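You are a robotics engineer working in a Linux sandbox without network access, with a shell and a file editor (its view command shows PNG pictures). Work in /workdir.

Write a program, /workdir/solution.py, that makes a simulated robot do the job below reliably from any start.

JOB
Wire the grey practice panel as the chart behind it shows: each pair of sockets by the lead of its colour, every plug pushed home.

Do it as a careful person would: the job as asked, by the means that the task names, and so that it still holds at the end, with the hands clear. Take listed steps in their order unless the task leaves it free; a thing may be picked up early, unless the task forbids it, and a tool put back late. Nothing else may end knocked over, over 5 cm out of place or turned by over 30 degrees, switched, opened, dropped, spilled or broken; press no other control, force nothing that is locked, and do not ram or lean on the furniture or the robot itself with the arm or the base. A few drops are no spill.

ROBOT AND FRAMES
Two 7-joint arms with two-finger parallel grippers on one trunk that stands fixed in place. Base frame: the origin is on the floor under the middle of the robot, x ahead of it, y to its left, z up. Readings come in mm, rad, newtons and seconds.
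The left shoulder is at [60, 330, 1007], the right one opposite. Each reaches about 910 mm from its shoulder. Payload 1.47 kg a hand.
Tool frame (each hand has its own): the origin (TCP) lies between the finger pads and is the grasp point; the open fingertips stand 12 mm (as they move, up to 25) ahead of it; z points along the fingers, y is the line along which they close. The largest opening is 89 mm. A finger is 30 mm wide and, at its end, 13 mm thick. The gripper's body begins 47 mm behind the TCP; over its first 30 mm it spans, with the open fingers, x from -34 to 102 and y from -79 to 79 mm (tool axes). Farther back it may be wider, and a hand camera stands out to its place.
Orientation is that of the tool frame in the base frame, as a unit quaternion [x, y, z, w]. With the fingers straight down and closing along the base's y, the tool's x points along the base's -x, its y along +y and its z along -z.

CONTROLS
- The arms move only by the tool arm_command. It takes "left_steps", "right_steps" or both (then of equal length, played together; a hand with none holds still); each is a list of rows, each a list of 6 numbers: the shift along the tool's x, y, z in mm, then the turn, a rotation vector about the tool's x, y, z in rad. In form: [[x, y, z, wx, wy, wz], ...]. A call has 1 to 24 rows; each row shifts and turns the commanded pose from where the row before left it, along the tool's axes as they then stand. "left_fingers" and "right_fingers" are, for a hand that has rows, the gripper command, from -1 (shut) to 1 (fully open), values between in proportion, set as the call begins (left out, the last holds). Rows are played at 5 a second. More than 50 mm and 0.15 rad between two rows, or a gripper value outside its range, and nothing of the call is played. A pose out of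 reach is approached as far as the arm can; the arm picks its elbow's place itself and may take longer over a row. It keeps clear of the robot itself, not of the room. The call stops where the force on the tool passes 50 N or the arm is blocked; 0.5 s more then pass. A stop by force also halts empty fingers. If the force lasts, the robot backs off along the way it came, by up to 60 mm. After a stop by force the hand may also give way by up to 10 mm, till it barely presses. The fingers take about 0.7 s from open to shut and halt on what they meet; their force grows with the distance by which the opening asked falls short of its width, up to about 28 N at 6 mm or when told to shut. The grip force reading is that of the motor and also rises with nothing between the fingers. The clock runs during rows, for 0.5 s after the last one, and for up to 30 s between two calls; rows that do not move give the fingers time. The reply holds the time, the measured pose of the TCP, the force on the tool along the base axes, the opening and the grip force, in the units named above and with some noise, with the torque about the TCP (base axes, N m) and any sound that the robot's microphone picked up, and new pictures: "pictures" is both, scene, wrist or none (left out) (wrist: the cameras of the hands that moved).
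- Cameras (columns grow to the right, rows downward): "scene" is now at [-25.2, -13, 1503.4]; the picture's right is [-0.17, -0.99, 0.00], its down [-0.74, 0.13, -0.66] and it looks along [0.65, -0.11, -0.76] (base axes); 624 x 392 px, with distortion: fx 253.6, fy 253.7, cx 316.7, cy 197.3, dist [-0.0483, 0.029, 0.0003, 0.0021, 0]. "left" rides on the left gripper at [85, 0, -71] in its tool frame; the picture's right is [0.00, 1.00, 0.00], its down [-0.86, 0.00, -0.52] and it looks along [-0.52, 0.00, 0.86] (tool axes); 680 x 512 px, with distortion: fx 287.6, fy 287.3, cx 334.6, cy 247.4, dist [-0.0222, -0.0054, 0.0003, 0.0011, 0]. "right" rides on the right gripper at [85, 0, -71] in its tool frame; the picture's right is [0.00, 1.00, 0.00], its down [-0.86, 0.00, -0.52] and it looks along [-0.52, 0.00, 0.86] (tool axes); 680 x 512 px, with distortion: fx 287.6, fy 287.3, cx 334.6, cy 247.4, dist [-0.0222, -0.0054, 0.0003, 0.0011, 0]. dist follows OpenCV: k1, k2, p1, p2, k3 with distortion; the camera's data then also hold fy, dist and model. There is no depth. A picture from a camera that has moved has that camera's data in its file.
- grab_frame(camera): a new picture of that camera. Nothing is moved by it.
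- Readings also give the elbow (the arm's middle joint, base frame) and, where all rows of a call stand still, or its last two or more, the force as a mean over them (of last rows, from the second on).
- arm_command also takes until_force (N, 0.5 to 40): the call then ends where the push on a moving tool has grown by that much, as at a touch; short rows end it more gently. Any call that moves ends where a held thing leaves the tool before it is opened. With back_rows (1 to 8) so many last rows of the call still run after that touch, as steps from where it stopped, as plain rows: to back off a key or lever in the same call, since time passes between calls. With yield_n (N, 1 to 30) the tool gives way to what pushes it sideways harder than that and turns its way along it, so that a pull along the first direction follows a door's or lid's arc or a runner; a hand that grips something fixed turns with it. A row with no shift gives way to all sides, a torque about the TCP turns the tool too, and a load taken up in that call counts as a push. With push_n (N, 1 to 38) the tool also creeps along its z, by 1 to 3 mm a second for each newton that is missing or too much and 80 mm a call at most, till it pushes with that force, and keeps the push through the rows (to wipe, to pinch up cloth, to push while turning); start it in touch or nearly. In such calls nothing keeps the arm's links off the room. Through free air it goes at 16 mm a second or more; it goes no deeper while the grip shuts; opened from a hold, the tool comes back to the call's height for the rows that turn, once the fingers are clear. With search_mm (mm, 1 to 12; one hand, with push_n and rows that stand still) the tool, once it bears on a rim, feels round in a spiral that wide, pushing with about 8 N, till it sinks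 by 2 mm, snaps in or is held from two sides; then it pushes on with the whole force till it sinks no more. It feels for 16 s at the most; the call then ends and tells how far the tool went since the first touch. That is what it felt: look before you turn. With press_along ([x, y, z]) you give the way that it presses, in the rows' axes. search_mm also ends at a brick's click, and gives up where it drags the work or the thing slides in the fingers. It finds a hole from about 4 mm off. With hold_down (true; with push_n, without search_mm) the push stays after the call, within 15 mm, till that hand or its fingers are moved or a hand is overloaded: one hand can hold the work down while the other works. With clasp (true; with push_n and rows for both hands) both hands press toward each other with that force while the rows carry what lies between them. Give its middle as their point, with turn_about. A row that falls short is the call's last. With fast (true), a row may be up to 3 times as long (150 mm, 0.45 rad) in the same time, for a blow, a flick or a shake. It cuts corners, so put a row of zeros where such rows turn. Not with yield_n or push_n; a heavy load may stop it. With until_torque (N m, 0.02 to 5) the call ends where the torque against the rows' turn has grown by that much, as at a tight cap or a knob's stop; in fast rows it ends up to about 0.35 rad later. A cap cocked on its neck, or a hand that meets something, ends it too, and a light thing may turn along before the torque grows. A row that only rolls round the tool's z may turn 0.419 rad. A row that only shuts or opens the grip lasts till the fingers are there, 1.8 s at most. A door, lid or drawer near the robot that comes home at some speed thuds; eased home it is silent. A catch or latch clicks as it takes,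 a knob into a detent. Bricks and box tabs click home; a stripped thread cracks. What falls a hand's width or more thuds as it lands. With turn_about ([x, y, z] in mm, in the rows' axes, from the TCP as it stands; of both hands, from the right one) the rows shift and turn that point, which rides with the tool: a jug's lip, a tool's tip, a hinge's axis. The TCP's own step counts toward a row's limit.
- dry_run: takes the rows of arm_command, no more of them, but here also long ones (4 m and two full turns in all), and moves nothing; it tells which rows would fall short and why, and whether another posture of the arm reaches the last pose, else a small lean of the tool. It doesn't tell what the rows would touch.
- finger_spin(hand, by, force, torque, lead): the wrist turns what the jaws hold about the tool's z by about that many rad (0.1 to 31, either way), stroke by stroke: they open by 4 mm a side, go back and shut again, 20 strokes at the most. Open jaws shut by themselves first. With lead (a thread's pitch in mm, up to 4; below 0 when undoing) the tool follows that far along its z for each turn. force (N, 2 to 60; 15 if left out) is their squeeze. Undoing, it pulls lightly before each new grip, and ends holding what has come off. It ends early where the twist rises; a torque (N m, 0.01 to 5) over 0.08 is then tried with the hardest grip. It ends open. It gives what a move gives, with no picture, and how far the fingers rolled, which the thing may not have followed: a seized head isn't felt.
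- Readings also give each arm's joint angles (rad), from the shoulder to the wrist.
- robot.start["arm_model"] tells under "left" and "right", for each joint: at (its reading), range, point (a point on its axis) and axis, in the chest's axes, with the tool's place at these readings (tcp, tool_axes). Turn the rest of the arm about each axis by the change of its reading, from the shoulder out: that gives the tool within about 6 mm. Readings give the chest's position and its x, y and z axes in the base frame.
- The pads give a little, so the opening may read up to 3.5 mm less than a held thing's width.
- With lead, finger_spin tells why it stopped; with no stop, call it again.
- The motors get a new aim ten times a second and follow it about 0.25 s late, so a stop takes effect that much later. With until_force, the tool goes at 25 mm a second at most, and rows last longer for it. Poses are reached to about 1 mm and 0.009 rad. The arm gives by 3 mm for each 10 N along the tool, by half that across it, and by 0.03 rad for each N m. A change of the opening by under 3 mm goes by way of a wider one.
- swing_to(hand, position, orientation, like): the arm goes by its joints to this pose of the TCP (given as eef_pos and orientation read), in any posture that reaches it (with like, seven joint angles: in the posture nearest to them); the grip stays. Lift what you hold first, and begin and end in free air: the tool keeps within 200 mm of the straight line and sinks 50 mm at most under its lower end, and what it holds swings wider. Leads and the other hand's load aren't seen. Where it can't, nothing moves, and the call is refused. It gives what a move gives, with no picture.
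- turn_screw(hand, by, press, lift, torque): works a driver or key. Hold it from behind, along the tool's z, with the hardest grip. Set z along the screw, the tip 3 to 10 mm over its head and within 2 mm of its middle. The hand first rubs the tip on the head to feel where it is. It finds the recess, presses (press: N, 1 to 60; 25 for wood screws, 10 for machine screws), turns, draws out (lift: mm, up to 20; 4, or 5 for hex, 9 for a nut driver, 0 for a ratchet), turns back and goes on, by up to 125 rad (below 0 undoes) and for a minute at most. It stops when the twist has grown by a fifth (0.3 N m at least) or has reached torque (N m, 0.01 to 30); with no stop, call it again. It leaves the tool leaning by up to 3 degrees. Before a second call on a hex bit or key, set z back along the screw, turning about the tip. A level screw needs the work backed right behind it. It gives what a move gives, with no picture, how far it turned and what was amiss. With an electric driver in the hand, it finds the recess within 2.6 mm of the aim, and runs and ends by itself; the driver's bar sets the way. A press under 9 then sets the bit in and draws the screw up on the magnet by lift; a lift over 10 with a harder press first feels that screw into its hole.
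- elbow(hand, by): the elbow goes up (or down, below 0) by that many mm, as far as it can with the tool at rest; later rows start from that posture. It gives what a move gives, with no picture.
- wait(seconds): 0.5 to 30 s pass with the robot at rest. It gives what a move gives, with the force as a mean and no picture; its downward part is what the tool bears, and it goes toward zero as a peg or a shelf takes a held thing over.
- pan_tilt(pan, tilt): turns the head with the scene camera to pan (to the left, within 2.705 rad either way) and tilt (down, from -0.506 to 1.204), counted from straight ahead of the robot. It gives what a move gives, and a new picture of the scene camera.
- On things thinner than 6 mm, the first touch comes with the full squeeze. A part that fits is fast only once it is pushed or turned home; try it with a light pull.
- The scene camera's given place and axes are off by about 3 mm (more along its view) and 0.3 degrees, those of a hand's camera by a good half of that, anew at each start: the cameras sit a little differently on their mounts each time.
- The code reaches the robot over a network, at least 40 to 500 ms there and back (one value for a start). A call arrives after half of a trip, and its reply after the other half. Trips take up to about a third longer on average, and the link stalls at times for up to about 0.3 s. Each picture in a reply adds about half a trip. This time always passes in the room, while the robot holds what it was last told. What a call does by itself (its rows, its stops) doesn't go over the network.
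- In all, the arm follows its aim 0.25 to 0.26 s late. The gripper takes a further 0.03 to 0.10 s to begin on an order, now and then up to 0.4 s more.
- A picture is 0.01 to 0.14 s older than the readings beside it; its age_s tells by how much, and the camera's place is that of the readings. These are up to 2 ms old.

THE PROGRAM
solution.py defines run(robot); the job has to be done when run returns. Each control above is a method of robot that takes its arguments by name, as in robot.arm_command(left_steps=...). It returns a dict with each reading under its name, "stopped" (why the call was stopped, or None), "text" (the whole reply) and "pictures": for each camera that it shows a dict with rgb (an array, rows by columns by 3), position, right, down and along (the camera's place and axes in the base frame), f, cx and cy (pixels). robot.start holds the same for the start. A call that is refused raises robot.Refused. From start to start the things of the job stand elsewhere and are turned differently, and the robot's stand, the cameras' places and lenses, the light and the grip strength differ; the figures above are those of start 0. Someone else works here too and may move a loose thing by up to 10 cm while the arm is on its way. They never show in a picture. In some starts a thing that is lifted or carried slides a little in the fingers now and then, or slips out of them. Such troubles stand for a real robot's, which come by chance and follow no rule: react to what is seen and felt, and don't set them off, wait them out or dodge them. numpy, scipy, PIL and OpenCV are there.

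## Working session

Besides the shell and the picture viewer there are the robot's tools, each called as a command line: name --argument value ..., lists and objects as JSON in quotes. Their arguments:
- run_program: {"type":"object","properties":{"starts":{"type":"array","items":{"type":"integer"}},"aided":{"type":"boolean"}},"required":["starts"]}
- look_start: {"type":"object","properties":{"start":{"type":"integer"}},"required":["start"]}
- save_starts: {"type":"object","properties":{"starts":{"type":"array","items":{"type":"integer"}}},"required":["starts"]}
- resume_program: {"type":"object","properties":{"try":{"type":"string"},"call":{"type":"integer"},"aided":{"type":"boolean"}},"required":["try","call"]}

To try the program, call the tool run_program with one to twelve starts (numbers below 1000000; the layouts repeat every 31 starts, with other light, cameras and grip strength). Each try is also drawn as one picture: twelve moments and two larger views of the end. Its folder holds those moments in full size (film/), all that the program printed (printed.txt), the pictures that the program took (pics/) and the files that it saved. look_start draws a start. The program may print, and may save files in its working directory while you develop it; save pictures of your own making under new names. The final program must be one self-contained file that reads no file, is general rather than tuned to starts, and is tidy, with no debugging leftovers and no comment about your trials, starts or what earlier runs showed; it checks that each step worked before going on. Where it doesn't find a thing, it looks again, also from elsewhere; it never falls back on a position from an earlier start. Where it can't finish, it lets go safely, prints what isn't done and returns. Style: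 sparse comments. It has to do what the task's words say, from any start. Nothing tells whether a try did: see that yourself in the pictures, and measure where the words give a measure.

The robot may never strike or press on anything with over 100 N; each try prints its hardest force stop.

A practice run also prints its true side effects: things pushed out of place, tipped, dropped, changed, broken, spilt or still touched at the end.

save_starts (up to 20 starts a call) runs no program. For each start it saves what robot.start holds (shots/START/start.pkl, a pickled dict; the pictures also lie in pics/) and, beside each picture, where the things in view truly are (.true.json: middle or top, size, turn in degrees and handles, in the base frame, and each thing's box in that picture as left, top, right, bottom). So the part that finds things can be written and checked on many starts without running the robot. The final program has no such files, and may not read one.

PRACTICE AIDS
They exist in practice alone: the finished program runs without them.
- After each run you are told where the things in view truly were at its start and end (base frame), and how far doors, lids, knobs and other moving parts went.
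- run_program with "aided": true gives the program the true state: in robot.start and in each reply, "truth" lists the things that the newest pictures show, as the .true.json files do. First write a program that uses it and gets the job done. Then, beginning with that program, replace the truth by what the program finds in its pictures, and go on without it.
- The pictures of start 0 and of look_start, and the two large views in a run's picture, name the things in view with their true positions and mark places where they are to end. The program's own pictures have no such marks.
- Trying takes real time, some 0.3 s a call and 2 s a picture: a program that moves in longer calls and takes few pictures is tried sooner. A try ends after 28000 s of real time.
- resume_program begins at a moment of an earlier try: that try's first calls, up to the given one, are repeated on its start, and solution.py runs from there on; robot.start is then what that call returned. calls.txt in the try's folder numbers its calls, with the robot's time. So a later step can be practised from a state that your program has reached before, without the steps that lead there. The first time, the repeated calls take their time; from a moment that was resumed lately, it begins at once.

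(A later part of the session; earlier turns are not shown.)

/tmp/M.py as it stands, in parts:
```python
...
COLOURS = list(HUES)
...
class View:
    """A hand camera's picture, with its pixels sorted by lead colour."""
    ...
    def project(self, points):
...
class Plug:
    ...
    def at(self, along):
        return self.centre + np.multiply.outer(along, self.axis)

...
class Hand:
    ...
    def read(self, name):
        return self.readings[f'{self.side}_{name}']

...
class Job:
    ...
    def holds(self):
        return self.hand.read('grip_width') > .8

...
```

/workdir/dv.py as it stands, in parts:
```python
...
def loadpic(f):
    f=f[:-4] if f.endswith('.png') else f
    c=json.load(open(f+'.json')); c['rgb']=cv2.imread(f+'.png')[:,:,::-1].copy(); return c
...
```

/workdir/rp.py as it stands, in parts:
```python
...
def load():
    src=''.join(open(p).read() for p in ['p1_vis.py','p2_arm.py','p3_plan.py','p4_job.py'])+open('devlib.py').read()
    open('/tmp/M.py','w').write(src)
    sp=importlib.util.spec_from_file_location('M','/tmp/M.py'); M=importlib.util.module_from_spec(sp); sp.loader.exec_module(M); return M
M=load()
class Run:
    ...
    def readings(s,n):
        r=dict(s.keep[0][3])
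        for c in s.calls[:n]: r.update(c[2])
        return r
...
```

```bash
cd /workdir && sed -n 1,330p p1_vis.py
```

```text
"""Wires the practice panel as the chart behind it shows."""
import itertools

import cv2
import numpy as np
from scipy.optimize import least_squares, minimize
from scipy.spatial import cKDTree
from scipy.spatial.transform import Rotation

# Lengths are in mm and angles in degrees.
HUES = {'red': (-20, 11), 'orange': (11, 40), 'yellow': (40, 80),
        'green': (90, 170), 'blue': (195, 260)}
COLOURS = list(HUES)
UP = np.array([0., 0., 1.])

TABLE = 740.
PITCH = 66.
ROWS = ((0., 30.), (65., 96.))      # each row's set-back and socket height
STEPS = (66., 134.)
HALF_WIDTH, DEPTH = 180., 130.
DISC = 9.5
SOCKETS = [(row, col) for row in (0, 1) for col in range(5)]

BARREL, FRONT, REAR, TAIL, PIN = 6.5, 13., -19., -29., 29.      # along the plug, from its middle
CABLE, LENGTH = 1.75, 285.


def unit(v):
    return v / np.maximum(np.linalg.norm(v, axis=-1, keepdims=True), 1e-9)


def direction(heading, tilt=0.):
    a, b = np.broadcast_arrays(np.radians(heading), np.radians(tilt))
    return np.stack([np.cos(a) * np.cos(b), np.sin(a) * np.cos(b), np.sin(b)], -1)


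def heading_of(v):
    return np.degrees(np.arctan2(v[..., 1], v[..., 0]))


def wrap(angle):
    return (angle + 180) % 360 - 180


def grid(*axes):
    return np.stack(np.meshgrid(*axes, indexing='ij'), -1).reshape(-1, len(axes))


def bilinear(image, uv):
    h, w = image.shape
    u, v = np.clip(uv[..., 0], 0, w - 1.001), np.clip(uv[..., 1], 0, h - 1.001)
    i, j = v.astype(int), u.astype(int)
    a, b = v - i, u - j
    return ((image[i, j] * (1 - b) + image[i, j + 1] * b) * (1 - a)
            + (image[i + 1, j] * (1 - b) + image[i + 1, j + 1] * b) * a)


def grown(mask, radius):
    shape = cv2.getStructuringElement(cv2.MORPH_ELLIPSE, (2 * radius + 1,) * 2)
    return cv2.dilate(mask.astype(np.uint8), shape) > 0


def depth_inside(mask):
    return cv2.distanceTransform(mask.astype(np.uint8), cv2.DIST_L2, cv2.DIST_MASK_PRECISE)


class View:
    """A hand camera's picture, with its pixels sorted by lead colour."""

    def __init__(self, picture, tcp, axes, opening, mount=np.zeros(6)):
        self.given = (np.array(picture['position'], float),
                      np.array([picture['right'], picture['down'], picture['along']], float))
        self.focal = np.array([picture['f'], picture.get('fy', picture['f'])])
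        self.middle = np.array([picture['cx'], picture['cy']])
        self.dist = np.array(picture.get('dist', np.zeros(5)), float)
        self.tcp, self.tool = tcp, axes
        self.origin, self.axes = self.mounted(mount)
        rgb = np.asarray(picture['rgb'], np.float32)
        self.hidden = self.gripper_mask(rgb.shape[:2], opening)
        self.sort_colours(rgb)
        self.fields = {}

    def mounted(self, mount):
        """The camera's place and axes, given its mount's shift and turn in the tool frame."""
        turn = Rotation.from_rotvec(self.tool @ mount[3:], degrees=True).as_matrix()
        return self.given[0] + self.tool @ mount[:3], self.given[1] @ turn.T

    def gripper_mask(self, shape, opening):
        pad = grid((-15, 15), (0, 7), (-20, 25))
        finger = grid((-7, 7), (2, 14), (-20, 7))
        links = np.r_[grid((-8, 8), (4, 19), (-14, -12)), grid((-8, 8), (0, 32), (-40, -36))]
        mask = np.zeros(shape, np.uint8)
        for part, side in itertools.product((pad, finger, links), (-1, 1)):
            corners = ((part + [0, opening / 2, 0]) * [1, side, 1]) @ self.tool.T + self.tcp
            hull = cv2.convexHull(self.project(corners)[0].round().astype(np.int32))
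            cv2.fillConvexPoly(mask, hull, 1)
        mask[int(self.middle[1] + .7 * self.focal[1]):] = 1
        mask[[0, -1]] = mask[:, [0, -1]] = 1
        return grown(mask, 3)

    def sort_colours(self, rgb):
        lit = rgb[~self.hidden & (rgb.min(2) > 25) & (rgb.max(2) < 245)]
        rgb = cv2.GaussianBlur(rgb, (0, 0), .6) / np.median(lit / lit[:, 1:2], 0)
        hue, sat, value = cv2.split(cv2.cvtColor(rgb, cv2.COLOR_RGB2HSV))
        hue = np.where(hue > 330, hue - 360, hue)
        chroma = sat * value
        self.rgb, self.grey = rgb, rgb.mean(2)
        self.label = np.full(hue.shape, -1, np.int8)
        for k, (low, high) in enumerate(HUES.values()):
            own = (hue >= low) & (hue < high) & (sat > .22) & (chroma > 9)
            peak = cv2.dilate(np.where(own, sat, 0), np.ones((5, 5), np.uint8))
            own &= (peak > (.33 if COLOURS[k] == 'green' else .45)) & (sat > .55 * peak)
            _, blobs, stats, _ = cv2.connectedComponentsWithStats(own.astype(np.uint8))
            self.label[own & (stats[blobs, cv2.CC_STAT_AREA] >= 12)] = k
        self.coloured = grown(self.label >= 0, 1)
        shade = np.log(self.grey + 10)
        self.detail = np.clip(shade - cv2.GaussianBlur(shade, (0, 0), 2.5), -.15, .15)
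        self.detail[grown(self.coloured | self.hidden, 2)] = 0

    def project(self, points):
        q = (points - self.origin) @ self.axes.T
        depth = np.maximum(q[..., 2], 1.)
        x, y = np.clip(q[..., 0] / depth, -1.6, 1.6), np.clip(q[..., 1] / depth, -1.6, 1.6)
        k1, k2, p1, p2, k3 = self.dist
        r = x * x + y * y
        bent = np.stack([x * k + 2 * p1 * x * y + p2 * (r + 2 * x * x),
                         y * k + p1 * (r + 2 * y * y) + 2 * p2 * x * y], -1)
        return bent * self.focal + self.middle, depth

    def rays(self, uv):
        lens = np.diag([*self.focal, 1.])
        lens[:2, 2] = self.middle
        if not len(uv):
            return np.zeros((0, 3))
        flat = cv2.undistortPoints(np.array(uv, float).reshape(-1, 1, 2), lens, self.dist)
        return unit(np.c_[flat.reshape(-1, 2), np.ones(len(flat))] @ self.axes)

    def on_table(self, mask):
        """The pixels of a mask, and where their sight lines meet the table."""
        pixels = np.nonzero(mask)
        rays = self.rays(np.c_[pixels[1], pixels[0]])
        return pixels, self.origin + rays * (TABLE - self.origin[2]) / np.minimum(rays[:, 2:], -1e-3)

    def hide_tapes(self, tapes):
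        yellowish = np.isin(self.label, [COLOURS.index('yellow'), COLOURS.index('orange')])
        (rows, cols), spots = self.on_table(yellowish)
        for point, normal in tapes:
            on_tape = np.abs((spots - point) @ normal) < 7.5
            self.hidden[rows[on_tape], cols[on_tape]] = True
            self.label[rows[on_tape], cols[on_tape]] = -1

    def pixel(self, uv):
        h, w = self.label.shape
        return (np.clip(uv[..., 1] + .5, 0, h - 1).astype(int),
                np.clip(uv[..., 0] + .5, 0, w - 1).astype(int))

    def field(self, k):
        """Signed distance to a colour's outline (inside positive), and where it cannot be told."""
        if k not in self.fields:
            own = self.label == k
            signed = np.where(own, depth_inside(own) - .5, .5 - depth_inside(~own))
            unsure = self.hidden | grown((self.label >= 0) & ~own, 1)
            self.fields[k] = signed, unsure
        return self.fields[k]


class Panel:
    """The panel's pose; its own axes run into the sockets, to the left and up from its front foot."""

    def __init__(self, x, y, z, heading):
        self.origin = np.array([x, y, z], float)
        self.heading = heading
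        self.axes = np.array([direction(heading), direction(heading + 90), UP])

    def world(self, points):
        return np.asarray(points, float) @ self.axes + self.origin

    def local(self, points):
        return (points - self.origin) @ self.axes.T

    def socket(self, socket):
        row, col = socket
        return self.world([ROWS[row][0], PITCH * (2 - col), ROWS[row][1]])

    def floor(self, points, margin=0.):
        """Height of the table or the panel under the points."""
        q = self.local(points)
        over = (np.abs(q[..., 1]) < HALF_WIDTH + margin) & (q[..., 0] < DEPTH + margin)
        height = np.where(q[..., 0] > ROWS[1][0] - margin, STEPS[1],
                          np.where(q[..., 0] > -margin, STEPS[0], 0))
        return TABLE + height * over


def disc_contrast(view, centres, heading):
    """How much each place looks like a dark socket on a light face."""
    angle = np.radians(np.arange(0, 360, 30))[:, None]
    ring = np.cos(angle) * direction(heading + 90) + np.sin(angle) * UP
    shades, known = [], True
    for radius in (DISC - 2.2, DISC + 3):
        pixel = view.pixel(view.project(centres[:, None] + radius * ring)[0])
        shades.append(view.grey[pixel])
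        known = known & ~view.hidden[pixel] & ~view.coloured[pixel]
    contrast = (shades[1] - shades[0]) / (shades[1] + shades[0] + 8)
    return np.where(known, np.clip(contrast, -.3, .3) - .12, 0).sum(1) / (12 * .18)


def search_panel(views, xs, ys, headings):
    """The best of all poses on a grid, by the sockets that they would explain."""
    step = xs[1] - xs[0]
    pad = int(2.4 * PITCH / step)
    wide_x = xs[0] + step * np.arange(-pad, len(xs) + pad)
    wide_y = ys[0] + step * np.arange(-pad, len(ys) + pad)
    maps = []
    for _, height in ROWS:
        centres = grid(wide_x, wide_y, [TABLE + height])
        score = sum(np.maximum(disc_contrast(view, centres, np.mean(headings)), 0) for view in views)
        maps.append(score.reshape(len(wide_x), len(wide_y)) / len(views))
    best = (0, None)
    for heading in headings:
        total = 0
        for socket in SOCKETS:
            x, y, _ = Panel(xs[0], ys[0], 0, heading).socket(socket)
            i, j = round((x - wide_x[0]) / step), round((y - wide_y[0]) / step)
            total = total + maps[socket[0]][i:i + len(xs), j:j + len(ys)]
        i, j = np.unravel_index(total.argmax(), total.shape)
        if total[i, j] > best[0]:
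            best = (total[i, j], Panel(xs[i], ys[j], TABLE, heading))
    return best


def socket_rims(view, panel):
    """Sight lines to the sockets' rims, in camera axes, and the rims' middles in panel axes."""
    radii = np.linspace(DISC - 2.6, DISC + 3.4, 13)
    angle = np.radians(np.arange(0, 360, 15))[:, None]
    spokes = np.c_[0 * angle, np.cos(angle), np.sin(angle)]
    seats = panel.local(np.array([panel.socket(socket) for socket in SOCKETS]))
    uv = view.project(panel.world(seats[:, None, None] + spokes[:, None] * radii[:, None]))[0]
    shade = bilinear(view.grey, uv)
    dark, light = shade[..., :2].min(-1), shade[..., -2:].mean(-1)
    good = ~(view.hidden | view.coloured)[view.pixel(uv)].any(-1) & (light > 1.5 * dark + 4)
    share = np.clip((light[..., None] - shade) / np.maximum(light - dark, 1)[..., None], 0, 1)
    edge = radii[0] - .25 + .5 * share.sum(-1)
    rims = panel.world(seats[:, None] + spokes * edge[..., None])[good]
    return (rims - view.origin) @ view.axes.T, seats[np.nonzero(good)[0]]


def rim_misfit(origin, axes, panel, lines, seats, radius):
    eye = panel.local(origin) - seats
    ray = lines @ axes @ panel.axes.T
    return np.linalg.norm(eye - ray * (eye[:, :1] / ray[:, :1]), axis=1) - radius


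def fit_panel(views, panel, lift=4.):
    """Refines a pose on the sockets' rims; also tells how many rim points agree with it."""
    prior = pose = np.r_[panel.origin[:2], TABLE, panel.heading, DISC]
    for _ in range(3):
        rims = [socket_rims(view, Panel(*pose[:4])) for view in views]

        def misfit(p):
            return np.concatenate([rim_misfit(view.origin, view.axes, Panel(*p[:4]), *rim, p[4])
                                   for view, rim in zip(views, rims)]
                                  + [(p - prior) * [.1, .1, lift, .2, 2]])

        fit = least_squares(misfit, pose, loss='soft_l1', f_scale=.4)
        pose = fit.x
    return Panel(*pose[:4]), int((np.abs(fit.fun[:-5]) < 1).sum())


def fit_mount(views, panel):
    """How a camera really sits on its hand, from views of the panel at different hand turns."""
    rims = [socket_rims(view, fit_panel([view], panel, lift=.3)[0]) for view in views]

    def misfit(p):
        trial = Panel(*p[:2], TABLE, p[2])
        return np.concatenate([rim_misfit(*view.mounted(p[4:]), trial, *rim, p[3])
                               for view, rim in zip(views, rims)] + [p[4:7] / 1.5, p[7:] / .15])

    start = np.r_[panel.origin[:2], panel.heading, DISC, np.zeros(6)]
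    fit = least_squares(misfit, least_squares(misfit, start).x, loss='soft_l1', f_scale=.4)
    return fit.x[4:], Panel(*fit.x[:2], TABLE, fit.x[2]), float(np.median(np.abs(fit.fun)))


class Markings:
    """The print and the edges on the panel's tops, by which it is followed when plugs hide its sockets."""
    STEP = 1.5

    def __init__(self, views, panel):
        self.pattern = self.shown(views, panel, self.places(0))
        strong = np.abs(self.pattern) > np.quantile(np.abs(self.pattern), .8)
        self.spots, self.shades = self.places(0)[strong], self.pattern[strong]

    def places(self, margin):
        xs = self.STEP * np.arange(-3 - margin, 40 + margin)
        ys = self.STEP * np.arange(-117 - margin, 118 + margin)
        return np.stack([grid(back + xs, ys, [height]).reshape(len(xs), len(ys), 3)
                         for (back, _), height in zip(ROWS, STEPS)], 2)

    @staticmethod
    def shown(views, panel, places):
        points = panel.world(places)
        return np.mean([bilinear(view.detail, view.project(points)[0]) for view in views], 0).astype(np.float32)

    def likeness(self, views, panel):
        shades = self.shown(views, panel, self.spots)
        return float(unit(shades) @ unit(self.shades * (shades != 0)))

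    def follow(self, views, panel):
        def moved(p):
            return Panel(*panel.world([p[0], p[1], 0]), panel.heading + p[2] / 2)

        fit = minimize(lambda p: -self.likeness(views, moved(p)), np.zeros(3), method='Nelder-Mead',
                       options={'initial_simplex': np.r_[np.zeros((1, 3)), np.eye(3)], 'xatol': .1})
        return -fit.fun, moved(fit.x)

    def search(self, views, panel, margin=100):
        found, places = [], self.places(margin)
        for turn in np.arange(-39, 40, 1.5):
            turned = Panel(*panel.origin, panel.heading + turn)
            match = cv2.matchTemplate(self.shown(views, turned, places), self.pattern, cv2.TM_CCORR)
            shift = self.STEP * (np.array(np.unravel_index(match.argmax(), match.shape)) - margin)
            found.append((match.max(), Panel(*turned.world([*shift, 0]), turned.heading)))
        return self.follow(views, max(found, key=lambda match: match[0])[1])


def read_chart(view):
    """Each colour's lower and upper socket, from the chart's two rows of five dots."""
    dots, colours = [], []
    for k in range(len(COLOURS)):
        inside = depth_inside((view.label == k) & ~view.hidden)
```

```bash
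cd /workdir && sed -n 330,640p p1_vis.py; cat devlib.py; cat t14.py; cat rp.py
```

```text
        inside = depth_inside((view.label == k) & ~view.hidden)
        cores = (inside >= 2.2) & (inside > .75 * cv2.dilate(inside, np.ones((9, 9), np.uint8)))
        _, _, stats, middles = cv2.connectedComponentsWithStats(cores.astype(np.uint8))
        small = middles[1:][stats[1:, cv2.CC_STAT_AREA] < 80]
        dots += list(small)
        colours += [k] * len(small)
    if len(dots) < 10:
        return None
    rays, colours = view.rays(dots), np.array(colours)
    flat = rays[:, 1:] / rays[:, :1]
    tree, rows = cKDTree(flat), []
    for a, b in itertools.permutations(range(len(flat)), 2):
        span = flat[a] - flat[b]
        if .25 < span[0] < 1.6 and abs(span[1]) < .15 * span[0]:
            off, row = tree.query(np.linspace(flat[a], flat[b], 5))
            if off.max() < .035 * span[0] and len(set(colours[row])) == 5:
                rows.append((off.max() / span[0], row))
    rows.sort(key=lambda found: found[0])
    for (_, lower), (_, upper) in itertools.permutations(rows, 2):
        rise = flat[upper] - flat[lower]
        width = flat[lower[0], 0] - flat[lower[4], 0]
        if (rise[:, 1] > .12 * width).all() and (np.abs(rise[:, 0]) < .15 * width).all():
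            return {k: ((0, list(colours[lower]).index(k)), (1, list(colours[upper]).index(k)))
                    for k in range(len(COLOURS))}
    return None


def find_tapes(views, panel):
    """The yellow lines on the table left and right of the panel, each as a point and its outward normal."""
    spots = np.concatenate([view.on_table(view.label == COLOURS.index('yellow'))[1] for view in views])
    local, tapes = panel.local(spots), []
    for side in (-1, 1):
        near = (np.abs(local[:, 1] - side * 330) < 170) & (np.abs(local[:, 0] + 50) < 220)
        best = (70, None)
        for heading in np.arange(-8, 8.1, .4):
            normal = direction(heading + 90)
            cells = np.unique(np.c_[spots[near] @ normal // 4, local[near, 0] // 4], axis=0)
            places, counts = np.unique(cells[:, 0], return_counts=True)
            counts = np.convolve(counts, [.5, 1, .5])[1:-1] if len(counts) else counts
            if len(counts) and counts.max() > best[0]:
                across = spots[near] @ normal
                on_line = np.abs(across - 4 * places[counts.argmax()] - 2) < 8
                best = (counts.max(), (normal * across[on_line].mean(), side * normal))
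        if best[1]:
            tapes.append(best[1])
    return tapes


def outline_samples():
    """Rows of: place along the plug, across it, round its rim, past its end; distance from its outline."""
    rows = [(s, 0, 0, 0, 3) for s in (9, 0, -9, -17)] + [(-34, 0, 0, 0, CABLE), (FRONT, 0, BARREL, 6, -3)]
    rows += [(REAR, side * 7.5, -2, -5, -3) for side in (-1, 1)]
    for off in (-1.2, 1.2):
        for side in (-1, 1):
            rows += [(s, side * (BARREL + off), 0, 0, -off) for s in (11, 4, -3, -10, -17)]
            rows.append((-27, side * (3 + off), 0, 0, -off))
        rows += [(FRONT, b, np.sqrt(BARREL ** 2 - b ** 2), off, -off) for b in (-3.5, 0, 3.5)]
    return np.array(rows, float).T


OUTLINE = outline_samples()


def outline_misfit(view, k, centre, axis, count=None):
    """Misfit of plugs' outlines to a colour's outline, and which of the samples can be judged."""
    along, across, rim, past, expected = OUTLINE[:, :count]
    sight = unit(centre - view.origin)
    side = unit(np.cross(axis, sight))
    ahead = np.cross(sight, side)
    facing = np.abs((axis * sight).sum(-1, keepdims=True))
    length = np.sqrt(1 - np.minimum(facing ** 2, 1))
    round_rim = np.cross(axis, side)
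    round_rim = round_rim * np.sign((round_rim * ahead).sum(-1, keepdims=True))
    basis = np.stack([axis, side, round_rim, ahead], -2)
    uv, depth = view.project(centre[..., None, :] + OUTLINE[:4, :count].T @ basis)

    # Seen from its end, the barrel covers some of what is behind it.
    cap = facing * np.sqrt(np.maximum(BARREL ** 2 - across ** 2, 0))
    covered = np.minimum(BARREL - np.abs(across), (along - REAR) * length + rim * facing + past + cap)
    expected = np.where(along <= REAR, np.clip(covered, expected, 3), expected)

    signed, unsure = view.field(k)
    distance = np.clip((bilinear(signed, uv) - .1) * depth / view.focal[0], -3, 3)
    return (distance - expected) * np.minimum(280 / depth, 1), ~unsure[view.pixel(uv)]


def outline_score(views, k, centre, axis, count=None, slack=2.5):
    """From 1 for a plug that fits every outline down to -1; unseen parts count for little."""
    total = weight = 0
    for view in views:
        misfit, known = outline_misfit(view, k, centre, axis, count)
        total = total + (known * (1 - 2 * np.minimum(misfit ** 2 / slack, 1))).sum(-1)
        weight = weight + (.25 + .75 * known).sum(-1)
    return total / weight


class Plug:
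    def __init__(self, colour, centre, axis, score=0.):
        self.colour, self.centre, self.axis, self.score = colour, centre, axis, score
        self.heading = float(heading_of(axis))
        self.tilt = float(np.degrees(np.arcsin(axis[2])))

    def merit(self):
        return self.score - .004 * abs(self.tilt)

    def at(self, along):
        return self.centre + np.multiply.outer(along, self.axis)

    def distance(self, points, back=TAIL):
        along = np.clip((points - self.centre) @ self.axis, back, FRONT)
        return np.linalg.norm(points - self.at(along), axis=-1)

    def refitted(self, views, hold=(.05,) * 5):
        """The pose that best fits the views; hold weighs moves ahead, aside and up, then turn and tilt."""
        left = direction(self.heading + 90)
        frame = np.array([self.axis, left, np.cross(self.axis, left)])

        def pose(p):
            return self.centre + p[..., :3] @ frame, unit(self.axis + p[..., 3:] @ frame[1:] / 20)

        def misfit(p):
            parts = [np.multiply(*outline_misfit(view, self.colour, *pose(p))) for view in views]
            return np.concatenate(parts, -1)

        p, stiffness = np.zeros(5), np.diag(np.square(hold))
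        for _ in range(15):
            here, *near = misfit(p + np.r_[np.zeros((1, 5)), .3 * np.eye(5), -.3 * np.eye(5)])
            slopes = np.clip((np.array(near[:5]) - near[5:]) / .6, -2.5, 2.5)
            weighted = slopes / (1 + (here / .9) ** 2)
            step = np.linalg.solve(weighted @ slopes.T + stiffness + .2 * np.eye(5),
                                   weighted @ here + stiffness @ p)
            p = p - np.clip(step, -2, 2)
            if np.abs(step).max() < .03:
                break
        centre, axis = pose(p)
        return Plug(self.colour, centre, axis, float(outline_score(views, self.colour, centre, axis)))


def dark_band(view, panel, socket, k, aside):
    """How much wider the dark band between a plug's front and its socket's rim looks than it should."""
    ahead, middle = panel.axes[0], panel.socket(socket)
    sight = unit(middle - view.origin)
    side = unit(np.cross(ahead, sight))
    top = np.cross(side, ahead) * -np.sign(np.cross(side, ahead) @ sight)
    barrel, disc = np.sqrt(np.square([BARREL, DISC]) - aside ** 2)
    due = (disc - barrel) * (sight @ ahead) / -(sight @ top)
    along = np.arange(-10, min(due, 9) + 6, .25)
    uv = view.project(middle + aside * side + barrel * top + np.outer(along, ahead))[0]
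    if due > 7 or view.hidden[view.pixel(uv)].any() or view.label[view.pixel(uv[0])] != k:
        return None
    rgb = np.stack([bilinear(view.rgb[..., channel], uv) for channel in range(3)], -1)
    colour = rgb[:12].mean(0)
    tint = colour - colour.mean()
    plug = rgb @ tint / (tint @ tint)
    rest = rgb - np.outer(plug, colour)
    face = rest.mean(1) / max(rest[-6:].mean(), 1) * (plug < .7)
    if plug[-8:].max() > .2 or rest.std(1).max() > .25 * tint.std():
        return None
    return float(.25 * (1 - np.clip(2 * plug - .5, 0, 1) - np.clip(2.5 * face - 1, 0, 1)).sum() - due)


def follow_cable(points, plug):
    """Places along the cable that leaves a plug, each with the way to it."""
    here, onward, way, places = plug.at(TAIL), -plug.axis, 0., []
    while way < LENGTH:
        ahead = (points - here) @ onward
        aside = np.linalg.norm((points - here - np.outer(ahead, onward)) * [1, 1, .7], axis=1)
        cost = np.where((ahead > 6) & (ahead < 50) & (aside < 4 + .5 * ahead), ahead + 3 * aside, np.inf)
        if not np.isfinite(cost).any():
            break
        step = points[np.linalg.norm(points - points[cost.argmin()], axis=1) < 4].mean(0) - here
        here, onward, way = here + step, unit(unit(step) + .3 * onward), way + np.linalg.norm(step)
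        places.append((way, here))
    return places


def half_course(points, plug):
    """A lead's line from a plug to its middle; where it is lost from sight, it is taken to run straight on."""
    places = [(0, plug.at(FRONT)), (0, plug.at(TAIL))]
    places += [(way, place) for way, place in follow_cable(points, plug) if way < LENGTH / 2 - 3]
    (_, before), (way, last) = places[-2:]
    middle = last + unit(last - before) * [1, 1, 0] * max(LENGTH / 2 - 15 - way, .5)
    return np.array([place for _, place in places] + [middle])


def largest_piece(view, k, place, radius):
    """The area of the largest unbroken patch of a colour about a place."""
    uv, depth = view.project(place)
    near = np.zeros(view.label.shape, np.uint8)
    cv2.circle(near, tuple(uv.round().astype(int).tolist()), round(radius * view.focal[0] / depth), 1, -1)
    stats = cv2.connectedComponentsWithStats(near * (view.label == k), connectivity=4)[2]
    return stats[1:, cv2.CC_STAT_AREA].max(initial=0)


def crossings(course, other):
    """Where two lines cross as seen from above, in order along the first."""
    steps, other_steps = np.diff(course, axis=0), np.diff(other, axis=0)
    gaps = other[:-1] - course[:-1, None]
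    turn = np.cross(steps[:, None], other_steps)[..., 2] + 1e-9
    s, t = np.cross(gaps, other_steps)[..., 2] / turn, np.cross(gaps, steps[:, None])[..., 2] / turn
    return [course[i] + s[i, j] * steps[i] for i, j in np.argwhere((s >= 0) & (s < 1) & (t >= 0) & (t < 1))]


def behind_panel(view, panel, points):
    on_the_way = points + np.array([12, 25, 45, 70, 100])[:, None, None] * unit(view.origin - points)
    return (on_the_way[..., 2] < panel.floor(on_the_way, -3)).any(0)


def ridge(view, k):
    """Pixels on the middle lines of a colour's patches, with the patches' half widths."""
    inside = cv2.GaussianBlur(np.maximum(view.field(k)[0], 0), (0, 0), .8)
    found = []
    for axis in (0, 1):
        before, after = np.roll(inside, 1, axis), np.roll(inside, -1, axis)
        bend = 2 * inside - before - after
        rows, cols = np.nonzero((inside >= before) & (inside > after) & (bend > .15)
                                & (view.label == k) & ~view.hidden)
        uv = np.c_[cols, rows].astype(float)
        uv[:, 1 - axis] += ((after - before) / 2)[rows, cols] / bend[rows, cols]
        found.append(np.c_[uv, inside[rows, cols]][(rows + cols) % 2 == 0])
    found = np.concatenate(found)
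    return found[:, :2], found[:, 2]


def trace_lead(views, panel, k, within):
    """Points on a lead's middle line that the views agree on, and its radius at each."""
    heights = np.arange(TABLE + 1, TABLE + 150, 1.)
    points, radii = [np.zeros((0, 3))], [np.zeros(0)]
    for view in views:
        uv, half = ridge(view, k)
        rays = view.rays(uv)
        rays, half = rays[rays[:, 2] < -.2], half[rays[:, 2] < -.2]
        trial = view.origin + rays[:, None] * ((heights - view.origin[2]) / rays[:, 2:])[..., None]
        radius = half[:, None] * ((trial - view.origin) @ view.axes[2]) / view.focal[0]
        allowed = (heights > panel.floor(trial)) & within(trial) & (radius < 11)
        score, matches = -.008 * (trial[..., 2] - TABLE), 0
        for other in views:
            if other is not view:
                uv, depth = other.project(trial)
                signed, unsure = other.field(k)
                inside = bilinear(signed, uv)
                known = ~unsure[other.pixel(uv)]
                low = allowed & known & (heights < TABLE + 20) & (inside < -.5)
                known[low] = ~behind_panel(other, panel, trial[low])
                allowed &= ~known | (inside > -.8)
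                matches = matches + known
                score = score + known * (1 + np.minimum(inside * depth / other.focal[0], radius + 1))
        score = np.where(allowed & (matches > 0), score, -9)
        rows = np.nonzero(score.max(1, initial=-9) > 0)[0]
        best = score[rows].argmax(1)
        points.append(trial[rows, best])
        radii.append(radius[rows, best])
    points, radii = np.concatenate(points), np.concatenate(radii)
    if len(points) < 12:
        return points[:0], radii[:0]
    apart, near = cKDTree(points).query(points, 12)
    close = (apart < 5)[..., None]
    keep = close.sum((1, 2)) >= 4
    return ((points[near] * close).sum(1) / close.sum(1))[keep], radii[keep]


def plug_near(views, panel, k, seed):
    """The plug that best explains the outlines about a point; one lying flat is the likelier."""
    views = [view for view in views if not behind_panel(view, panel, seed[None])[0]]
    if len(views) < 2:
        return None
    turns = grid(np.arange(0, 360, 12.), [-70, -45, -25, -10, 0, 10, 25, 45, 70], np.arange(-15, 10, 4.))
    axes = direction(turns[:, 0], turns[:, 1])
    centres = seed - turns[:, 2:] * axes
    rough = outline_score(views, k, centres, axes, count=8, slack=12)
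    fits = []
    for group in (turns[:, 1] == 0, turns[:, 1] != 0):
        likely = np.argsort(-rough - 9 * group)[:60]
        best = likely[outline_score(views, k, centres[likely], axes[likely], slack=8).argmax()]
        hold = (.05, .05, .05, .05, 1.5 if turns[best, 1] == 0 else .05)
        fits.append(Plug(k, centres[best], axes[best]).refitted(views, hold))
        if fits[0].score > .8:
            break
    return max(fits, key=Plug.merit)


def find_plugs(views, panel, k, points, radii, known):
    """A colour's plugs other than the known ones, tried wherever its lead is as thick as a plug."""
    rank = np.where(radii > 3.4, 9 - np.abs(radii - BARREL), 0) * (len(known) < 2)
    for plug in known:
        rank[plug.distance(points) < 9] = 0
    plugs = []
    for _ in range(8):
        if not rank.any():
            break
        seed = points[rank.argmax()]
        rank[np.linalg.norm(points - seed, axis=1) < 12] = 0
        plug = plug_near(views, panel, k, seed)
        if plug and plug.merit() > .35 and plug.centre[2] > TABLE + 3:
            plugs.append(plug)
            if plug.merit() > .6:
                rank[plug.distance(points) < 11] = 0
    distinct = list(known)
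    for plug in sorted(plugs, key=Plug.merit, reverse=True):
        if all(other.distance(plug.centre) > 9 for other in distinct):
            distinct.append(plug)
    return distinct[len(known):2]


import pickle, time as _time
class Dev:
    def __init__(s): s.calls=[]; s.lines=[]; s.npic=0; s.keep=[]; s.t=0
    def note(s,*a):
        with np.printoptions(precision=1,suppress=True):
            s.lines.append(f'[{len(s.calls)} t{s.t:.0f} p{s.npic}] '+' '.join(f'{x:.2f}' if isinstance(x,float) else str(x) for x in a))
    def pic(s): s.npic+=1
    def store(s,kind,**k): s.keep.append((kind,len(s.calls),s.npic,k))
    def moved(s,h,goal,r,options):
        p=h.pose; extra=[l for l in r['text'].split('\n') if not l.startswith(('left','right','chest','head','time_s'))]
        s.note('  mv',h.side[0],goal.point,'%.0f'%goal.yaw,'err',p.point-goal.point,'%.1f'%(p.yaw-goal.yaw),'F',np.array(r.get(h.side+'_mean force',r[h.side+'_ft_force'])),'w',r[h.side+'_grip_width'],options or '',(r['stopped'] or '')[:70],str(extra)[:150] if extra else '')
    def dangle(s,h,k):
        r=h.robot.pan_tilt(pan=float(np.arctan2(h.pose.point[1],h.pose.point[0]+25)),tilt=.9)
        s.note('  dangle',[(t['name'][0],(np.array(t['centre'])-h.pose.point).round().tolist(),t.get('tilt')) for t in r.get('truth') or [] if t['name']==COLOURS[k]+' plug' or ('plug' in t['name'] and t['centre'][2]>850)])
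    def save(s):
        open('notes.txt','w').write('\n'.join(s.lines)+'\n'); pickle.dump((s.calls,s.keep),open('log.pkl','wb'))
dev=Dev()
class Proxy:
    def __init__(s,r): s._r=r; s.start=r.start; s.Refused=r.Refused; dev.keep.append(('start',0,0,{k:v for k,v in r.start.items() if k!='pictures'}))
    def __getattr__(s,n):
        def f(**k):
            r=getattr(s._r,n)(**k); dev.t=r.get('time_s',dev.t)
            dev.calls.append((n,k,{a:b for a,b in r.items() if a!='pictures'})); return r
        return f
_run=run
def run(robot):
    import traceback
    try: _run(Proxy(robot))
    except Exception:
        dev.note(traceback.format_exc()); print(traceback.format_exc())
    finally: dev.save()
from rp import *
import re,sys
np.set_printoptions(precision=1,suppress=True,linewidth=200)
rows=[]
for d in sorted(glob.glob(f'runs/{sys.argv[1]}_*')):
    r=Run(d[5:]); L=open(d+'/notes.txt').read().split('\n'); c=r.calls
    for i,l in enumerate(L):
        if 'MOVE' in l: w=l.split('MOVE')[1].split(); col=w[0]; sock=(int(w[1][1]),int(w[2][0])); side=w[3]
        if '  side' in l: reach=float(l.split('reach')[1])
        if '  hold' in l:
            n=int(l[1:].split()[0]); p=int(l.split(']')[0].split('p')[1]); rd=r.readings(n); tcp=np.array(rd[side+'_eef_pos']); R=M.Rotation.from_quat(rd[side+'_orientation']).as_matrix()
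            rec=[s for s in r.scenes if s[2]<p][-1][3]; P=M.Panel(*rec['panel']); S=P.socket(sock)
            T=[t for t in c[n-1][2]['truth'] if t['name']==col+' plug']
            if not T: continue
            t=min(T,key=lambda t:np.linalg.norm(np.array(t['centre'])-tcp)); tc=np.array(t['centre'])
            meant=tcp+R@[-M.BACK,0,reach]
            nxt=[s for s in r.scenes if s[2]>p]
            tt=None
            for cc in c[n:nxt[0][1]] if nxt else []:
                if cc[0]=='grab_frame':
                    for t2 in cc[2]['truth']:
                        if t2['name']==col+' plug' and np.linalg.norm(np.array(t2['centre'])-S+13*P.axes[0])<8: tt=np.array(t2['centre'])
            m=[m for m in L[i+1:] if '  push' in m or 'SURVEY' in m][0]
            if 'push' not in m or tt is None: continue
            n2=int(m[1:].split()[0]); ok=float(m.split()[4])<9
            tcp2=np.array(c[n2-1][2][side+'_eef_pos']); tcp1=np.array(r.readings(n2-1)[side+'_eef_pos'])
            vis=np.array(l.split('hold [')[1].split(']')[0].split(),float); rim=np.array(l.split('[')[-1].split(']')[0].split(),float)
            rows.append([ok,*(P.axes@(tc-meant)),*vis,*(P.axes@(tt-S))[1:],*rim[1:],*(P.axes@(tc-tcp+tcp1-tt))[1:],*(P.axes@(tc-tcp+tcp2-tt))[1:],t['tilt']-90])
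            if not ok: print(d[14:],p,side[0],'true-meant',np.array(rows[-1][1:4]),'vis',vis,'sock true-est',np.array(rows[-1][7:9]),'rim',rim[1:],'miss before',np.array(rows[-1][11:13]),'after',np.array(rows[-1][13:15]),t['tilt'],t['yaw'],round(P.heading))
A=np.array(rows); print(len(A))
for ok in (1,0): print(ok,A[A[:,0]==ok].mean(0),'\n ',A[A[:,0]==ok].std(0))
print('corr y',np.corrcoef(A[:,2],A[:,5])[0,1],np.std(A[:,2]),np.std(A[:,2]-A[:,5]),'sock',np.std(A[:,7]),np.std(A[:,7]-A[:,9]),'both',np.std(A[:,2]-A[:,7]),np.std(A[:,2]-A[:,7]+A[:,9]),np.std(A[:,2]-A[:,7]+A[:,9]-A[:,5]))
print('ok |y|',np.sort(np.abs(A[A[:,0]==1,11]))[-10:],'z',np.sort(A[A[:,0]==1,12])[[0,1,2,3,4,-5,-4,-3,-2,-1]])
import importlib.util,sys,os,subprocess
from dv import *
def load():
    src=''.join(open(p).read() for p in ['p1_vis.py','p2_arm.py','p3_plan.py','p4_job.py'])+open('devlib.py').read()
    open('/tmp/M.py','w').write(src)
    sp=importlib.util.spec_from_file_location('M','/tmp/M.py'); M=importlib.util.module_from_spec(sp); sp.loader.exec_module(M); return M
M=load()
class Run:
    def __init__(s,name):
        s.name=name; s.calls,s.keep=calls(name); s.pics=wrist(name); s.scenes=[k for k in s.keep if k[0]=='scene']
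        s.grabs=[i for i,c in enumerate(s.calls) if c[0]=='grab_frame']
    def readings(s,n):
        r=dict(s.keep[0][3])
        for c in s.calls[:n]: r.update(c[2])
        return r
    def view(s,p,rec=None):
        "p: 1-based picture number"
        rec=rec or s.scenes[0][3]; i=s.grabs[p-1]; side=s.calls[i][1]['camera']; r=s.readings(i)
        c=loadpic(s.pics[p-1]); R=M.Rotation.from_quat(r[side+'_orientation']).as_matrix()
        v=M.View(c,np.array(r[side+'_eef_pos'],float),R,max(r[side+'_grip_width'],0),rec['mounts'][side]); v.raw=c['rgb']; v.side=side
        v.hide_tapes(rec['tapes']); return v
    def rec(s,p): return min(s.scenes,key=lambda k:abs(k[2]-p))
    def truth(s,n):
        for c in s.calls[:n][::-1]:
            if c[2].get('truth'): return c[2]['truth']
    def job(s,p,extra=0):
        _,n,p,rec=s.rec(p)
        class Rb: start=s.readings(n)
        j=M.Job(Rb); j.panel=M.Panel(*rec['panel']); j.bench=M.Bench(M.Panel(*rec['front']),rec['tapes']); j.wiring=rec['wiring']; j.snapped=set(rec['snapped'])
        j.views=[s.view(q,rec) for q in range(p-2,p+1+extra)]
        j.hand=[h for h in j.hands if h.side==j.views[0].side][0]
        j.scene=M.Scene(j.views,j.panel,j.bench,j.wiring,j.snapped); j.n=n
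        return j
def show(j,out='v/a.png',sc=1.0):
    a=np.hstack([cv2.resize(drawplugs(v,j.scene.plugs)[::-1,::-1],None,fx=sc,fy=sc)[:,:,:] for v in j.views[:2]])
    m=mapimg(M,j.panel,[j.scene.leads[k] for k in range(5)],j.scene.plugs,sc=.9)
    b=cv2.resize(drawplugs(j.views[-1],j.scene.plugs)[::-1,::-1],None,fx=sc,fy=sc)
    m=cv2.resize(m,(b.shape[1],b.shape[0]))
    cv2.imwrite(out,np.vstack([a,np.hstack([b,m])])[:,:,::-1])
if __name__=='__main__':
    r=Run(sys.argv[1]); j=r.job(int(sys.argv[2]),int(sys.argv[3]) if len(sys.argv)>3 else 0); show(j)
    for ps in j.scene.loose.values():
        for p in ps:
            g=M.grip_on(j.scene,p); print(M.COLOURS[p.colour],j.panel.local(p.centre).round(1),'h%.0f t%.0f s%.2f cost %.2f'%(p.heading,p.tilt,p.score,g.cost))
    for m in j.moves()[:6]: print('%.2f'%m.cost,M.COLOURS[m.grip.colour],m.hand.side,m.direct,bool(m.grip.plug),j.panel.local(m.grip.target).round(0))
```

```bash
cd /workdir && python3 sm.py 014 && python3 t14.py 014 && ls runs && cat sm.py fl.py nt.sh
```

```text
start0 t1405  yL yU!(18) yU!(23) yU^!(27) yU~c@32 yU^^^^^^ rL rU^^^^^^^^^!(46) rU oL!(56) oL oU gL gU~c@75 gU bL~p@84 bL~p@88 bL^^^^ bU | OK
start2 t861  oL oU yL yU gL gU^^^^^^ bL bU rL rU | OK
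start3 t1349  yL yU rL rU!(28) rU oL oU gL!(48) gL!(53) gL!(58) gL gU bL PA02@78 bU | OK
start4 t920  yL yU rL!(23) rL rU oL oU gL gU bL bU | OK
start6 t1185  yL^^^^^^^^^!(13) rL rU^ rU~c@28 rU oL oU^ yL yU gL PA14@62 gU!(65) gU~c@69 gU bL bU | OK
start9 t1036  yL yU rL rU oL oU gL gU bL~p@53 bL!(57) bL bU PA04@71 | OK
start12 t938  bL bU rL rU!(28) rU yL yU^^^^ oL oU gL^^^ gU | OK
start14 t946  oL oU^^^^^^^^^!(18) oU^^^^^^ yL yU rL rU gL gU bL bU | OK
start15 t982  yL!(13) yL!(17) yL yU rL rU!(36) rU!(40) rU~c@44 rU oL oU bL bU gL gU | OK
start18 t992  rL rU~p@18!(18) rU^^ yL^^^^ yU!(32) yU~c@36 yU oL oU bL bU gL gU | OK
start25 t1009  rL rU yL yU!(28) yU oL oU gL gU bL bU | OK
start29 t1287  rL!(13) rL!(17) rL!(21) rL!(25) rL~c@29 rL rU~c@38 rU yL yU!(52) yU!(56) yU~c@60 yU oL oU bL bU PA14@89 gL~p@92 gL^ PA14@101 gU^ | OK
0 38 r true-meant [-0.6 -0.1  2.6] vis [4.1 0.4 0.7] sock true-est [-1.4  0. ] rim [-0.4  0. ] miss before [1. 3.] after [-0.9  2.2] 100 103.0 2
0 94 r true-meant [0.6 0.3 2.2] vis [3.4 0.1 0.5] sock true-est [-1.8  0. ] rim [-1.8  0. ] miss before [2.1 2.9] after [2.1 3.1] 97 -88.0 3
12 45 r true-meant [0.3 0.5 1.9] vis [0.3 0.5 0.1] sock true-est [-1.4  0. ] rim [-0.7  0. ] miss before [2.3 3.6] after [1.  2.5] 94 91.0 1
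12 66 r true-meant [ 2.6 -0.4  0.7] vis [ 0.8  0.4 -0.2] sock true-est [-1.8  0. ] rim [-1.5  0. ] miss before [1.4 2. ] after [1.1 1.4] 91 -89.0 1
14 25 l true-meant [ 0.2 -0.1  2.7] vis [3.4 0.4 0.4] sock true-est [-1.9  0. ] rim [-0.3 -0. ] miss before [1.8 3. ] after [0.1 3.5] 99 72.0 -1
18 24 l true-meant [ 0.1 -0.3  1.9] vis [ 0.5 -0.2  0.1] sock true-est [-1.  0.] rim [-0.7  0. ] miss before [-0.1  2.9] after [-0.1  2.5] 91 -92.0 -2
18 29 l true-meant [-1.  -0.2  0.7] vis [-1.   0.4  0.2] sock true-est [-0.6  0. ] rim [-0. -0.] miss before [0. 1.] after [-0.1  1.8] 95 -93.0 -2
2 40 l true-meant [ 1.  -0.3  1.2] vis [1.9 0.6 0.2] sock true-est [0.4 0. ] rim [1.3 0. ] miss before [-0.5  2. ] after [0. 1.] 96 95.0 1
29 98 l true-meant [ 1.3 -0.5  0.8] vis [-0.4  0.9  0.4] sock true-est [0.8 0. ] rim [ 1.2 -0. ] miss before [-1.6  1. ] after [-3.3  1.7] 90 -89.0 1
29 106 l true-meant [0.5 0.3 0.2] vis [-0.9  0.8 -0.2] sock true-est [0.7 0. ] rim [ 1.5 -0. ] miss before [-0.6  1. ] after [-1.8 -0.7] 90 91.0 1
6 44 l true-meant [ 0.4  0.4 -1.2] vis [-0.9 -0.2 -0.3] sock true-est [0.5 0. ] rim [ 0.4 -0. ] miss before [ 0.2 -1. ] after [ 1.  -1.3] 90 93.0 3
120
1 [ 1.   0.4  0.   0.1 -0.3  0.3 -0.1 -0.5  0.  -0.1  0.   0.1  1.   0.   0.   0.4] 
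  [0.  1.1 0.3 0.4 1.1 0.6 0.2 0.9 0.  0.7 0.  0.7 0.6 0.5 0.4 0.8]
0 [ 0.   0.5 -0.   1.3  1.   0.4  0.2 -0.7  0.  -0.1  0.   0.5  1.9 -0.1  1.6  3.9] 
  [0.  0.9 0.3 1.1 1.8 0.3 0.3 1.  0.  1.1 0.  1.2 1.3 1.4 1.4 3.6]
corr y -0.0729800220719355 0.3216066129682153 0.6675225435238689 sock 0.87022082169967 0.675628225829957 both 0.9520424697581749 0.71775023080427 0.4890201950440002
ok |y| [1.2 1.3 1.4 1.5 1.6 1.6 1.6 1.7 2.1 2.9] z [-0.1 -0.1 -0.1 -0.1 -0.1  2.1  2.1  2.2  2.3  2.3]
002_start1
004_start2
005_start2
006_start2
007_start11
008_start0
008_start10
008_start13
008_start14
008_start16
008_start19
008_start20
008_start27
008_start29
008_start3
008_start4
008_start6
009_start11
009_start20
010_start12
010_start16
010_start18
010_start3
011_start11
011_start16
012_start0
012_start1
012_start10
012_start12
012_start2
012_start3
012_start4
012_start5
012_start6
012_start7
012_start8
012_start9
013_start0
013_start12
013_start14
013_start15
013_start18
013_start2
013_start25
013_start29
013_start3
013_start4
013_start6
013_start9
014_start0
014_start12
014_start14
014_start15
014_start18
014_start2
014_start25
014_start29
014_start3
014_start4
014_start6
014_start9
import sys,glob,re,os,pickle,numpy as np
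for d in sorted(glob.glob(f'runs/{sys.argv[1]}_*'),key=lambda d:int(d.split('start')[1])):
    if not os.path.exists(d+'/notes.txt'): print(d,'no notes'); continue
    L=open(d+'/notes.txt').read().split('\n'); o=[]
    for l in L:
        m=re.match(r'\[(\d+) t(\d+) p(\d+)\] (.*)',l)
        if not m: continue
        b=m[4]
        if b.startswith('MOVE'):
            w=b.split(); o.append(f" {w[1][0]}{'LU'[int(w[2][1])]}{'' if w[5]=='direct' else '~'+w[6][0]}"+(f'@{m[3]}' if w[5]!='direct' else '')); p=m[3]; n=0
        elif b.startswith('FAILED'): o.append(f'!({p})')
        elif b.startswith('PUSH AGAIN'): o.append(f' PA{b[12]}{b[15]}@{m[3]}')
        elif b.startswith('  push'):
            if float(b.split()[1])>8: o.append('^')
        elif b.startswith('Traceback'): o.append(' CRASH')
        elif b.startswith('  likeness') and float(b.split()[1])<.8: o.append(f' LK{b.split()[1]}@{m[3]}')
        t=m[2]
    print(d[9:],f't{t}',''.join(o),'|',open(d+'/printed.txt').read().strip()[-60:].replace('All ten plugs are home.','OK'))
import sys,glob,re
# notes of each failed move
for d in sorted(glob.glob(f'runs/{sys.argv[1]}_*'),key=lambda d:int(d.split('start')[1])):
    if len(sys.argv)>2 and d.split('start')[1] not in sys.argv[2:]: continue
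    L=open(d+'/notes.txt').read().split('\n'); cur=[]
    for l in L:
        if 'MOVE' in l: cur=[]
        cur.append(l)
        if 'FAILED' in l:
            print('---',d[9:]); n=0
            for m in cur[:-1]:
                if ' dry ' in m or 'dangle' in m or 'spot' in m or 'side' in m: continue
                if ' mv ' in m and not re.search('stopped|heard|left the|slip',m): continue
                if 'push' in m or 'STOP' in m or ' 13.00 ' in m:
                    n+=1
                    if n>2: continue
                m=re.sub(r"\{'until_force': ([0-9.]*)\}",r'uf\1',m); m=re.sub(r'stopped in row (\d+) \(\w+ hand\): the force on the tool changed.*',r'STOP r\1',m); m=re.sub(r'\[\d+ t\d+ p(\d+)\]',r'p\1',m); m=re.sub(' +',' ',m)
                print(m[:170])
#!/bin/bash
# nt.sh run p0 p1 [all]
awk -v a=$2 -v b=$3 '{split($3,q,/[p\]]/); if (q[2]+0>=a && q[2]+0<=b) print}' runs/$1/notes.txt | grep -v -e ' dry .* every row' -e likeness | sed -e "s/{'until_force': \([0-9.]*\)}/uf\1/" -e 's/stopped in row \([0-9]*\) ([a-z]* hand): the force on the tool changed.*/STOP r\1/' -e 's/  */ /g' -e 's/ t[0-9]* p/ p/' | (if [ -z "$4" ]; then awk '!/ mv / || /STOP|stopped|heard/'; else cat; fi) | cut -c1-230
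```

```bash
cd /workdir && cat > holds.py <<'EOF'
# dataset of hold views with truth
from rp import *
import re,sys,pickle
out=[]
for run in sys.argv[2:]:
  for d in sorted(glob.glob(f'runs/{run}_*')):
    r=Run(d[5:]); L=open(d+'/notes.txt').read().split('\n'); c=r.calls
    for i,l in enumerate(L):
        if 'MOVE' in l: w=l.split('MOVE')[1].split(); col=w[0]; sock=(int(w[1][1]),int(w[2][0])); side=w[3]
        if '  side' in l: reach=float(l.split('reach')[1])
        if '  hold' in l:
            n=int(l[1:].split()[0]); p=int(l.split(']')[0].split('p')[1]); rd=r.readings(n); tcp=np.array(rd[side+'_eef_pos']); R=M.Rotation.from_quat(rd[side+'_orientation']).as_matrix()
            rec=[s for s in r.scenes if s[2]<p][-1][3]
            T=[t for t in c[n-1][2].get('truth') or [] if t['name']==col+' plug']
            if not T: continue
            t=min(T,key=lambda t:np.linalg.norm(np.array(t['centre'])-tcp))
            if np.linalg.norm(np.array(t['centre'])-tcp)>60: continue
            pic=loadpic(r.pics[p-1])
            m=[m for m in L[i+1:] if '  push' in m or 'SURVEY' in m][0]
            short=float(m.split()[4]) if 'push' in m else None
            out.append(dict(run=d[5:],p=p,k=M.COLOURS.index(col),sock=sock,side=side,reach=reach,tcp=tcp,R=R,w=rd[side+'_grip_width'],mount=rec['mounts'][side],panel=rec['panel'],t=t,pic=pic,short=short))
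pickle.dump(out,open(sys.argv[1],'wb')); print(len(out))
EOF
python3 holds.py /tmp/holds.pkl 012 014 && python3 - <<'EOF'
import pickle,numpy as np
H=pickle.load(open('/tmp/holds.pkl','rb'))
print(H[0]['t'])
for h in H:
    tc=np.array(h['t']['centre']); q=h['R'].T@(tc-h['tcp'])-[-8.5,0,h['reach']]
    if abs(h['t']['tilt']-90)>3 or abs(q).max()>3: print(h['run'],h['p'],h['k'],h['sock'],(q*[-1,1,-1]).round(1),h['t']['tilt'],h['short'],round(h['reach'],1))
EOF
```

```text
249
{'name': 'yellow plug', 'centre': [603.0, -86.0, 769.0], 'size': [13.0, 13.0, 58.0], 'yaw': -90.0, 'tilt': 90, 'foot_top_z': [762.0, 776.0]}
012_start10 132 2 (1, 4) [ 1.9 -0.6  0.7] 84 16.54 21.3
012_start2 43 3 (1, 1) [ 0.6 -0.2  0.1] 94 6.76 18.8
012_start5 110 2 (0, 1) [0.6 0.3 1.8] 85 15.37 20.0
012_start9 98 2 (1, 4) [-2.3 -0.1  1.6] 85 13.13 21.2
014_start0 20 2 (1, 4) [-11.5  -0.3   4.7] 99 4.39 22.5
014_start0 29 2 (1, 4) [ 1.2  0.4 -3.2] 107 8.16 20.3
014_start0 38 2 (1, 4) [-0.6 -0.1  2.6] 100 15.23 19.0
014_start0 48 0 (1, 2) [-0.3 -0.3  2.6] 100 16.03 21.8
014_start0 94 4 (0, 4) [0.6 0.3 2.2] 97 17.27 20.0
014_start12 30 0 (1, 2) [ 1.9  0.4 -0.7] 110 -6.69 20.9
014_start12 45 2 (1, 4) [0.3 0.5 1.9] 94 14.17 19.5
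014_start14 20 1 (1, 0) [-1.7 -0.4  4.5] 99 13.01 23.1
014_start14 25 1 (1, 0) [ 0.2 -0.1  2.7] 99 14.96 19.5
014_start18 29 2 (0, 1) [-1.  -0.3  0.7] 95 14.2 19.0
014_start2 40 3 (1, 1) [ 1.  -0.3  1.2] 96 16.29 19.0
014_start25 30 2 (1, 4) [-9.8 -0.3 -4.3] 116 None 21.6
014_start3 30 0 (1, 2) [-10.5   0.4  -6.3] 115 None 21.0
014_start3 55 3 (0, 2) [3.6 0.4 1.1] 93 None 20.3
014_start6 15 2 (0, 1) [ 1.4 -0.1  2.5] 101 16.7 18.8
014_start6 25 0 (1, 2) [ 1.1 -0.3 -1.3] 121 10.8 19.5
014_start9 30 0 (1, 2) [1.5 0.2 0.4] 94 3.23 19.4
```

```bash
cd /workdir && cat > hv.py <<'EOF'
from rp import *
import pickle
H=pickle.load(open('/tmp/holds.pkl','rb'))
def view(h):
    v=M.View(h['pic'],h['tcp'],h['R'],max(h['w'],0),h['mount']); v.raw=h['pic']['rgb']; return v
def get(run,p): return [h for h in H if h['run']==run and h['p']==p][0]
if __name__=='__main__':
    ims=[]
    for a in sys.argv[1:]:
        run,p=a.split(':'); run=run.replace('_','_start'); h=get(run,int(p)); v=view(h)
        im=np.ascontiguousarray(v.raw[130:400,260:410]); im=(255*(im/255.)**.7).astype(np.uint8)
        im=cv2.resize(im,None,fx=2.2,fy=2.2,interpolation=cv2.INTER_CUBIC)
        meant=M.Plug(0,h['tcp']+h['R']@[-8.5,0,h['reach']],-h['R'][:,0])
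        for s in (29,13,-19,-29):
            u=(v.project(meant.at(s))[0]-[260,130]+.5)*2.2
            cv2.line(im,(int(u[0])-70,int(u[1])),(int(u[0])-55,int(u[1])),(255,0,255),1)
        cv2.putText(im,f"{a} t{h['t']['tilt']}",(3,14),0,.5,(255,255,255),1); ims.append(im)
    while len(ims)%5: ims.append(ims[0]*0)
    cv2.imwrite('v/a.png',np.vstack([np.hstack(ims[i:i+5]) for i in range(0,len(ims),5)])[:,:,::-1])
EOF
python3 hv.py 014_0:38 014_0:94 014_14:25 014_2:40 014_6:15 014_2:15 012_5:110 014_12:30 014_6:25 014_3:55
```

```text
(no output)
```

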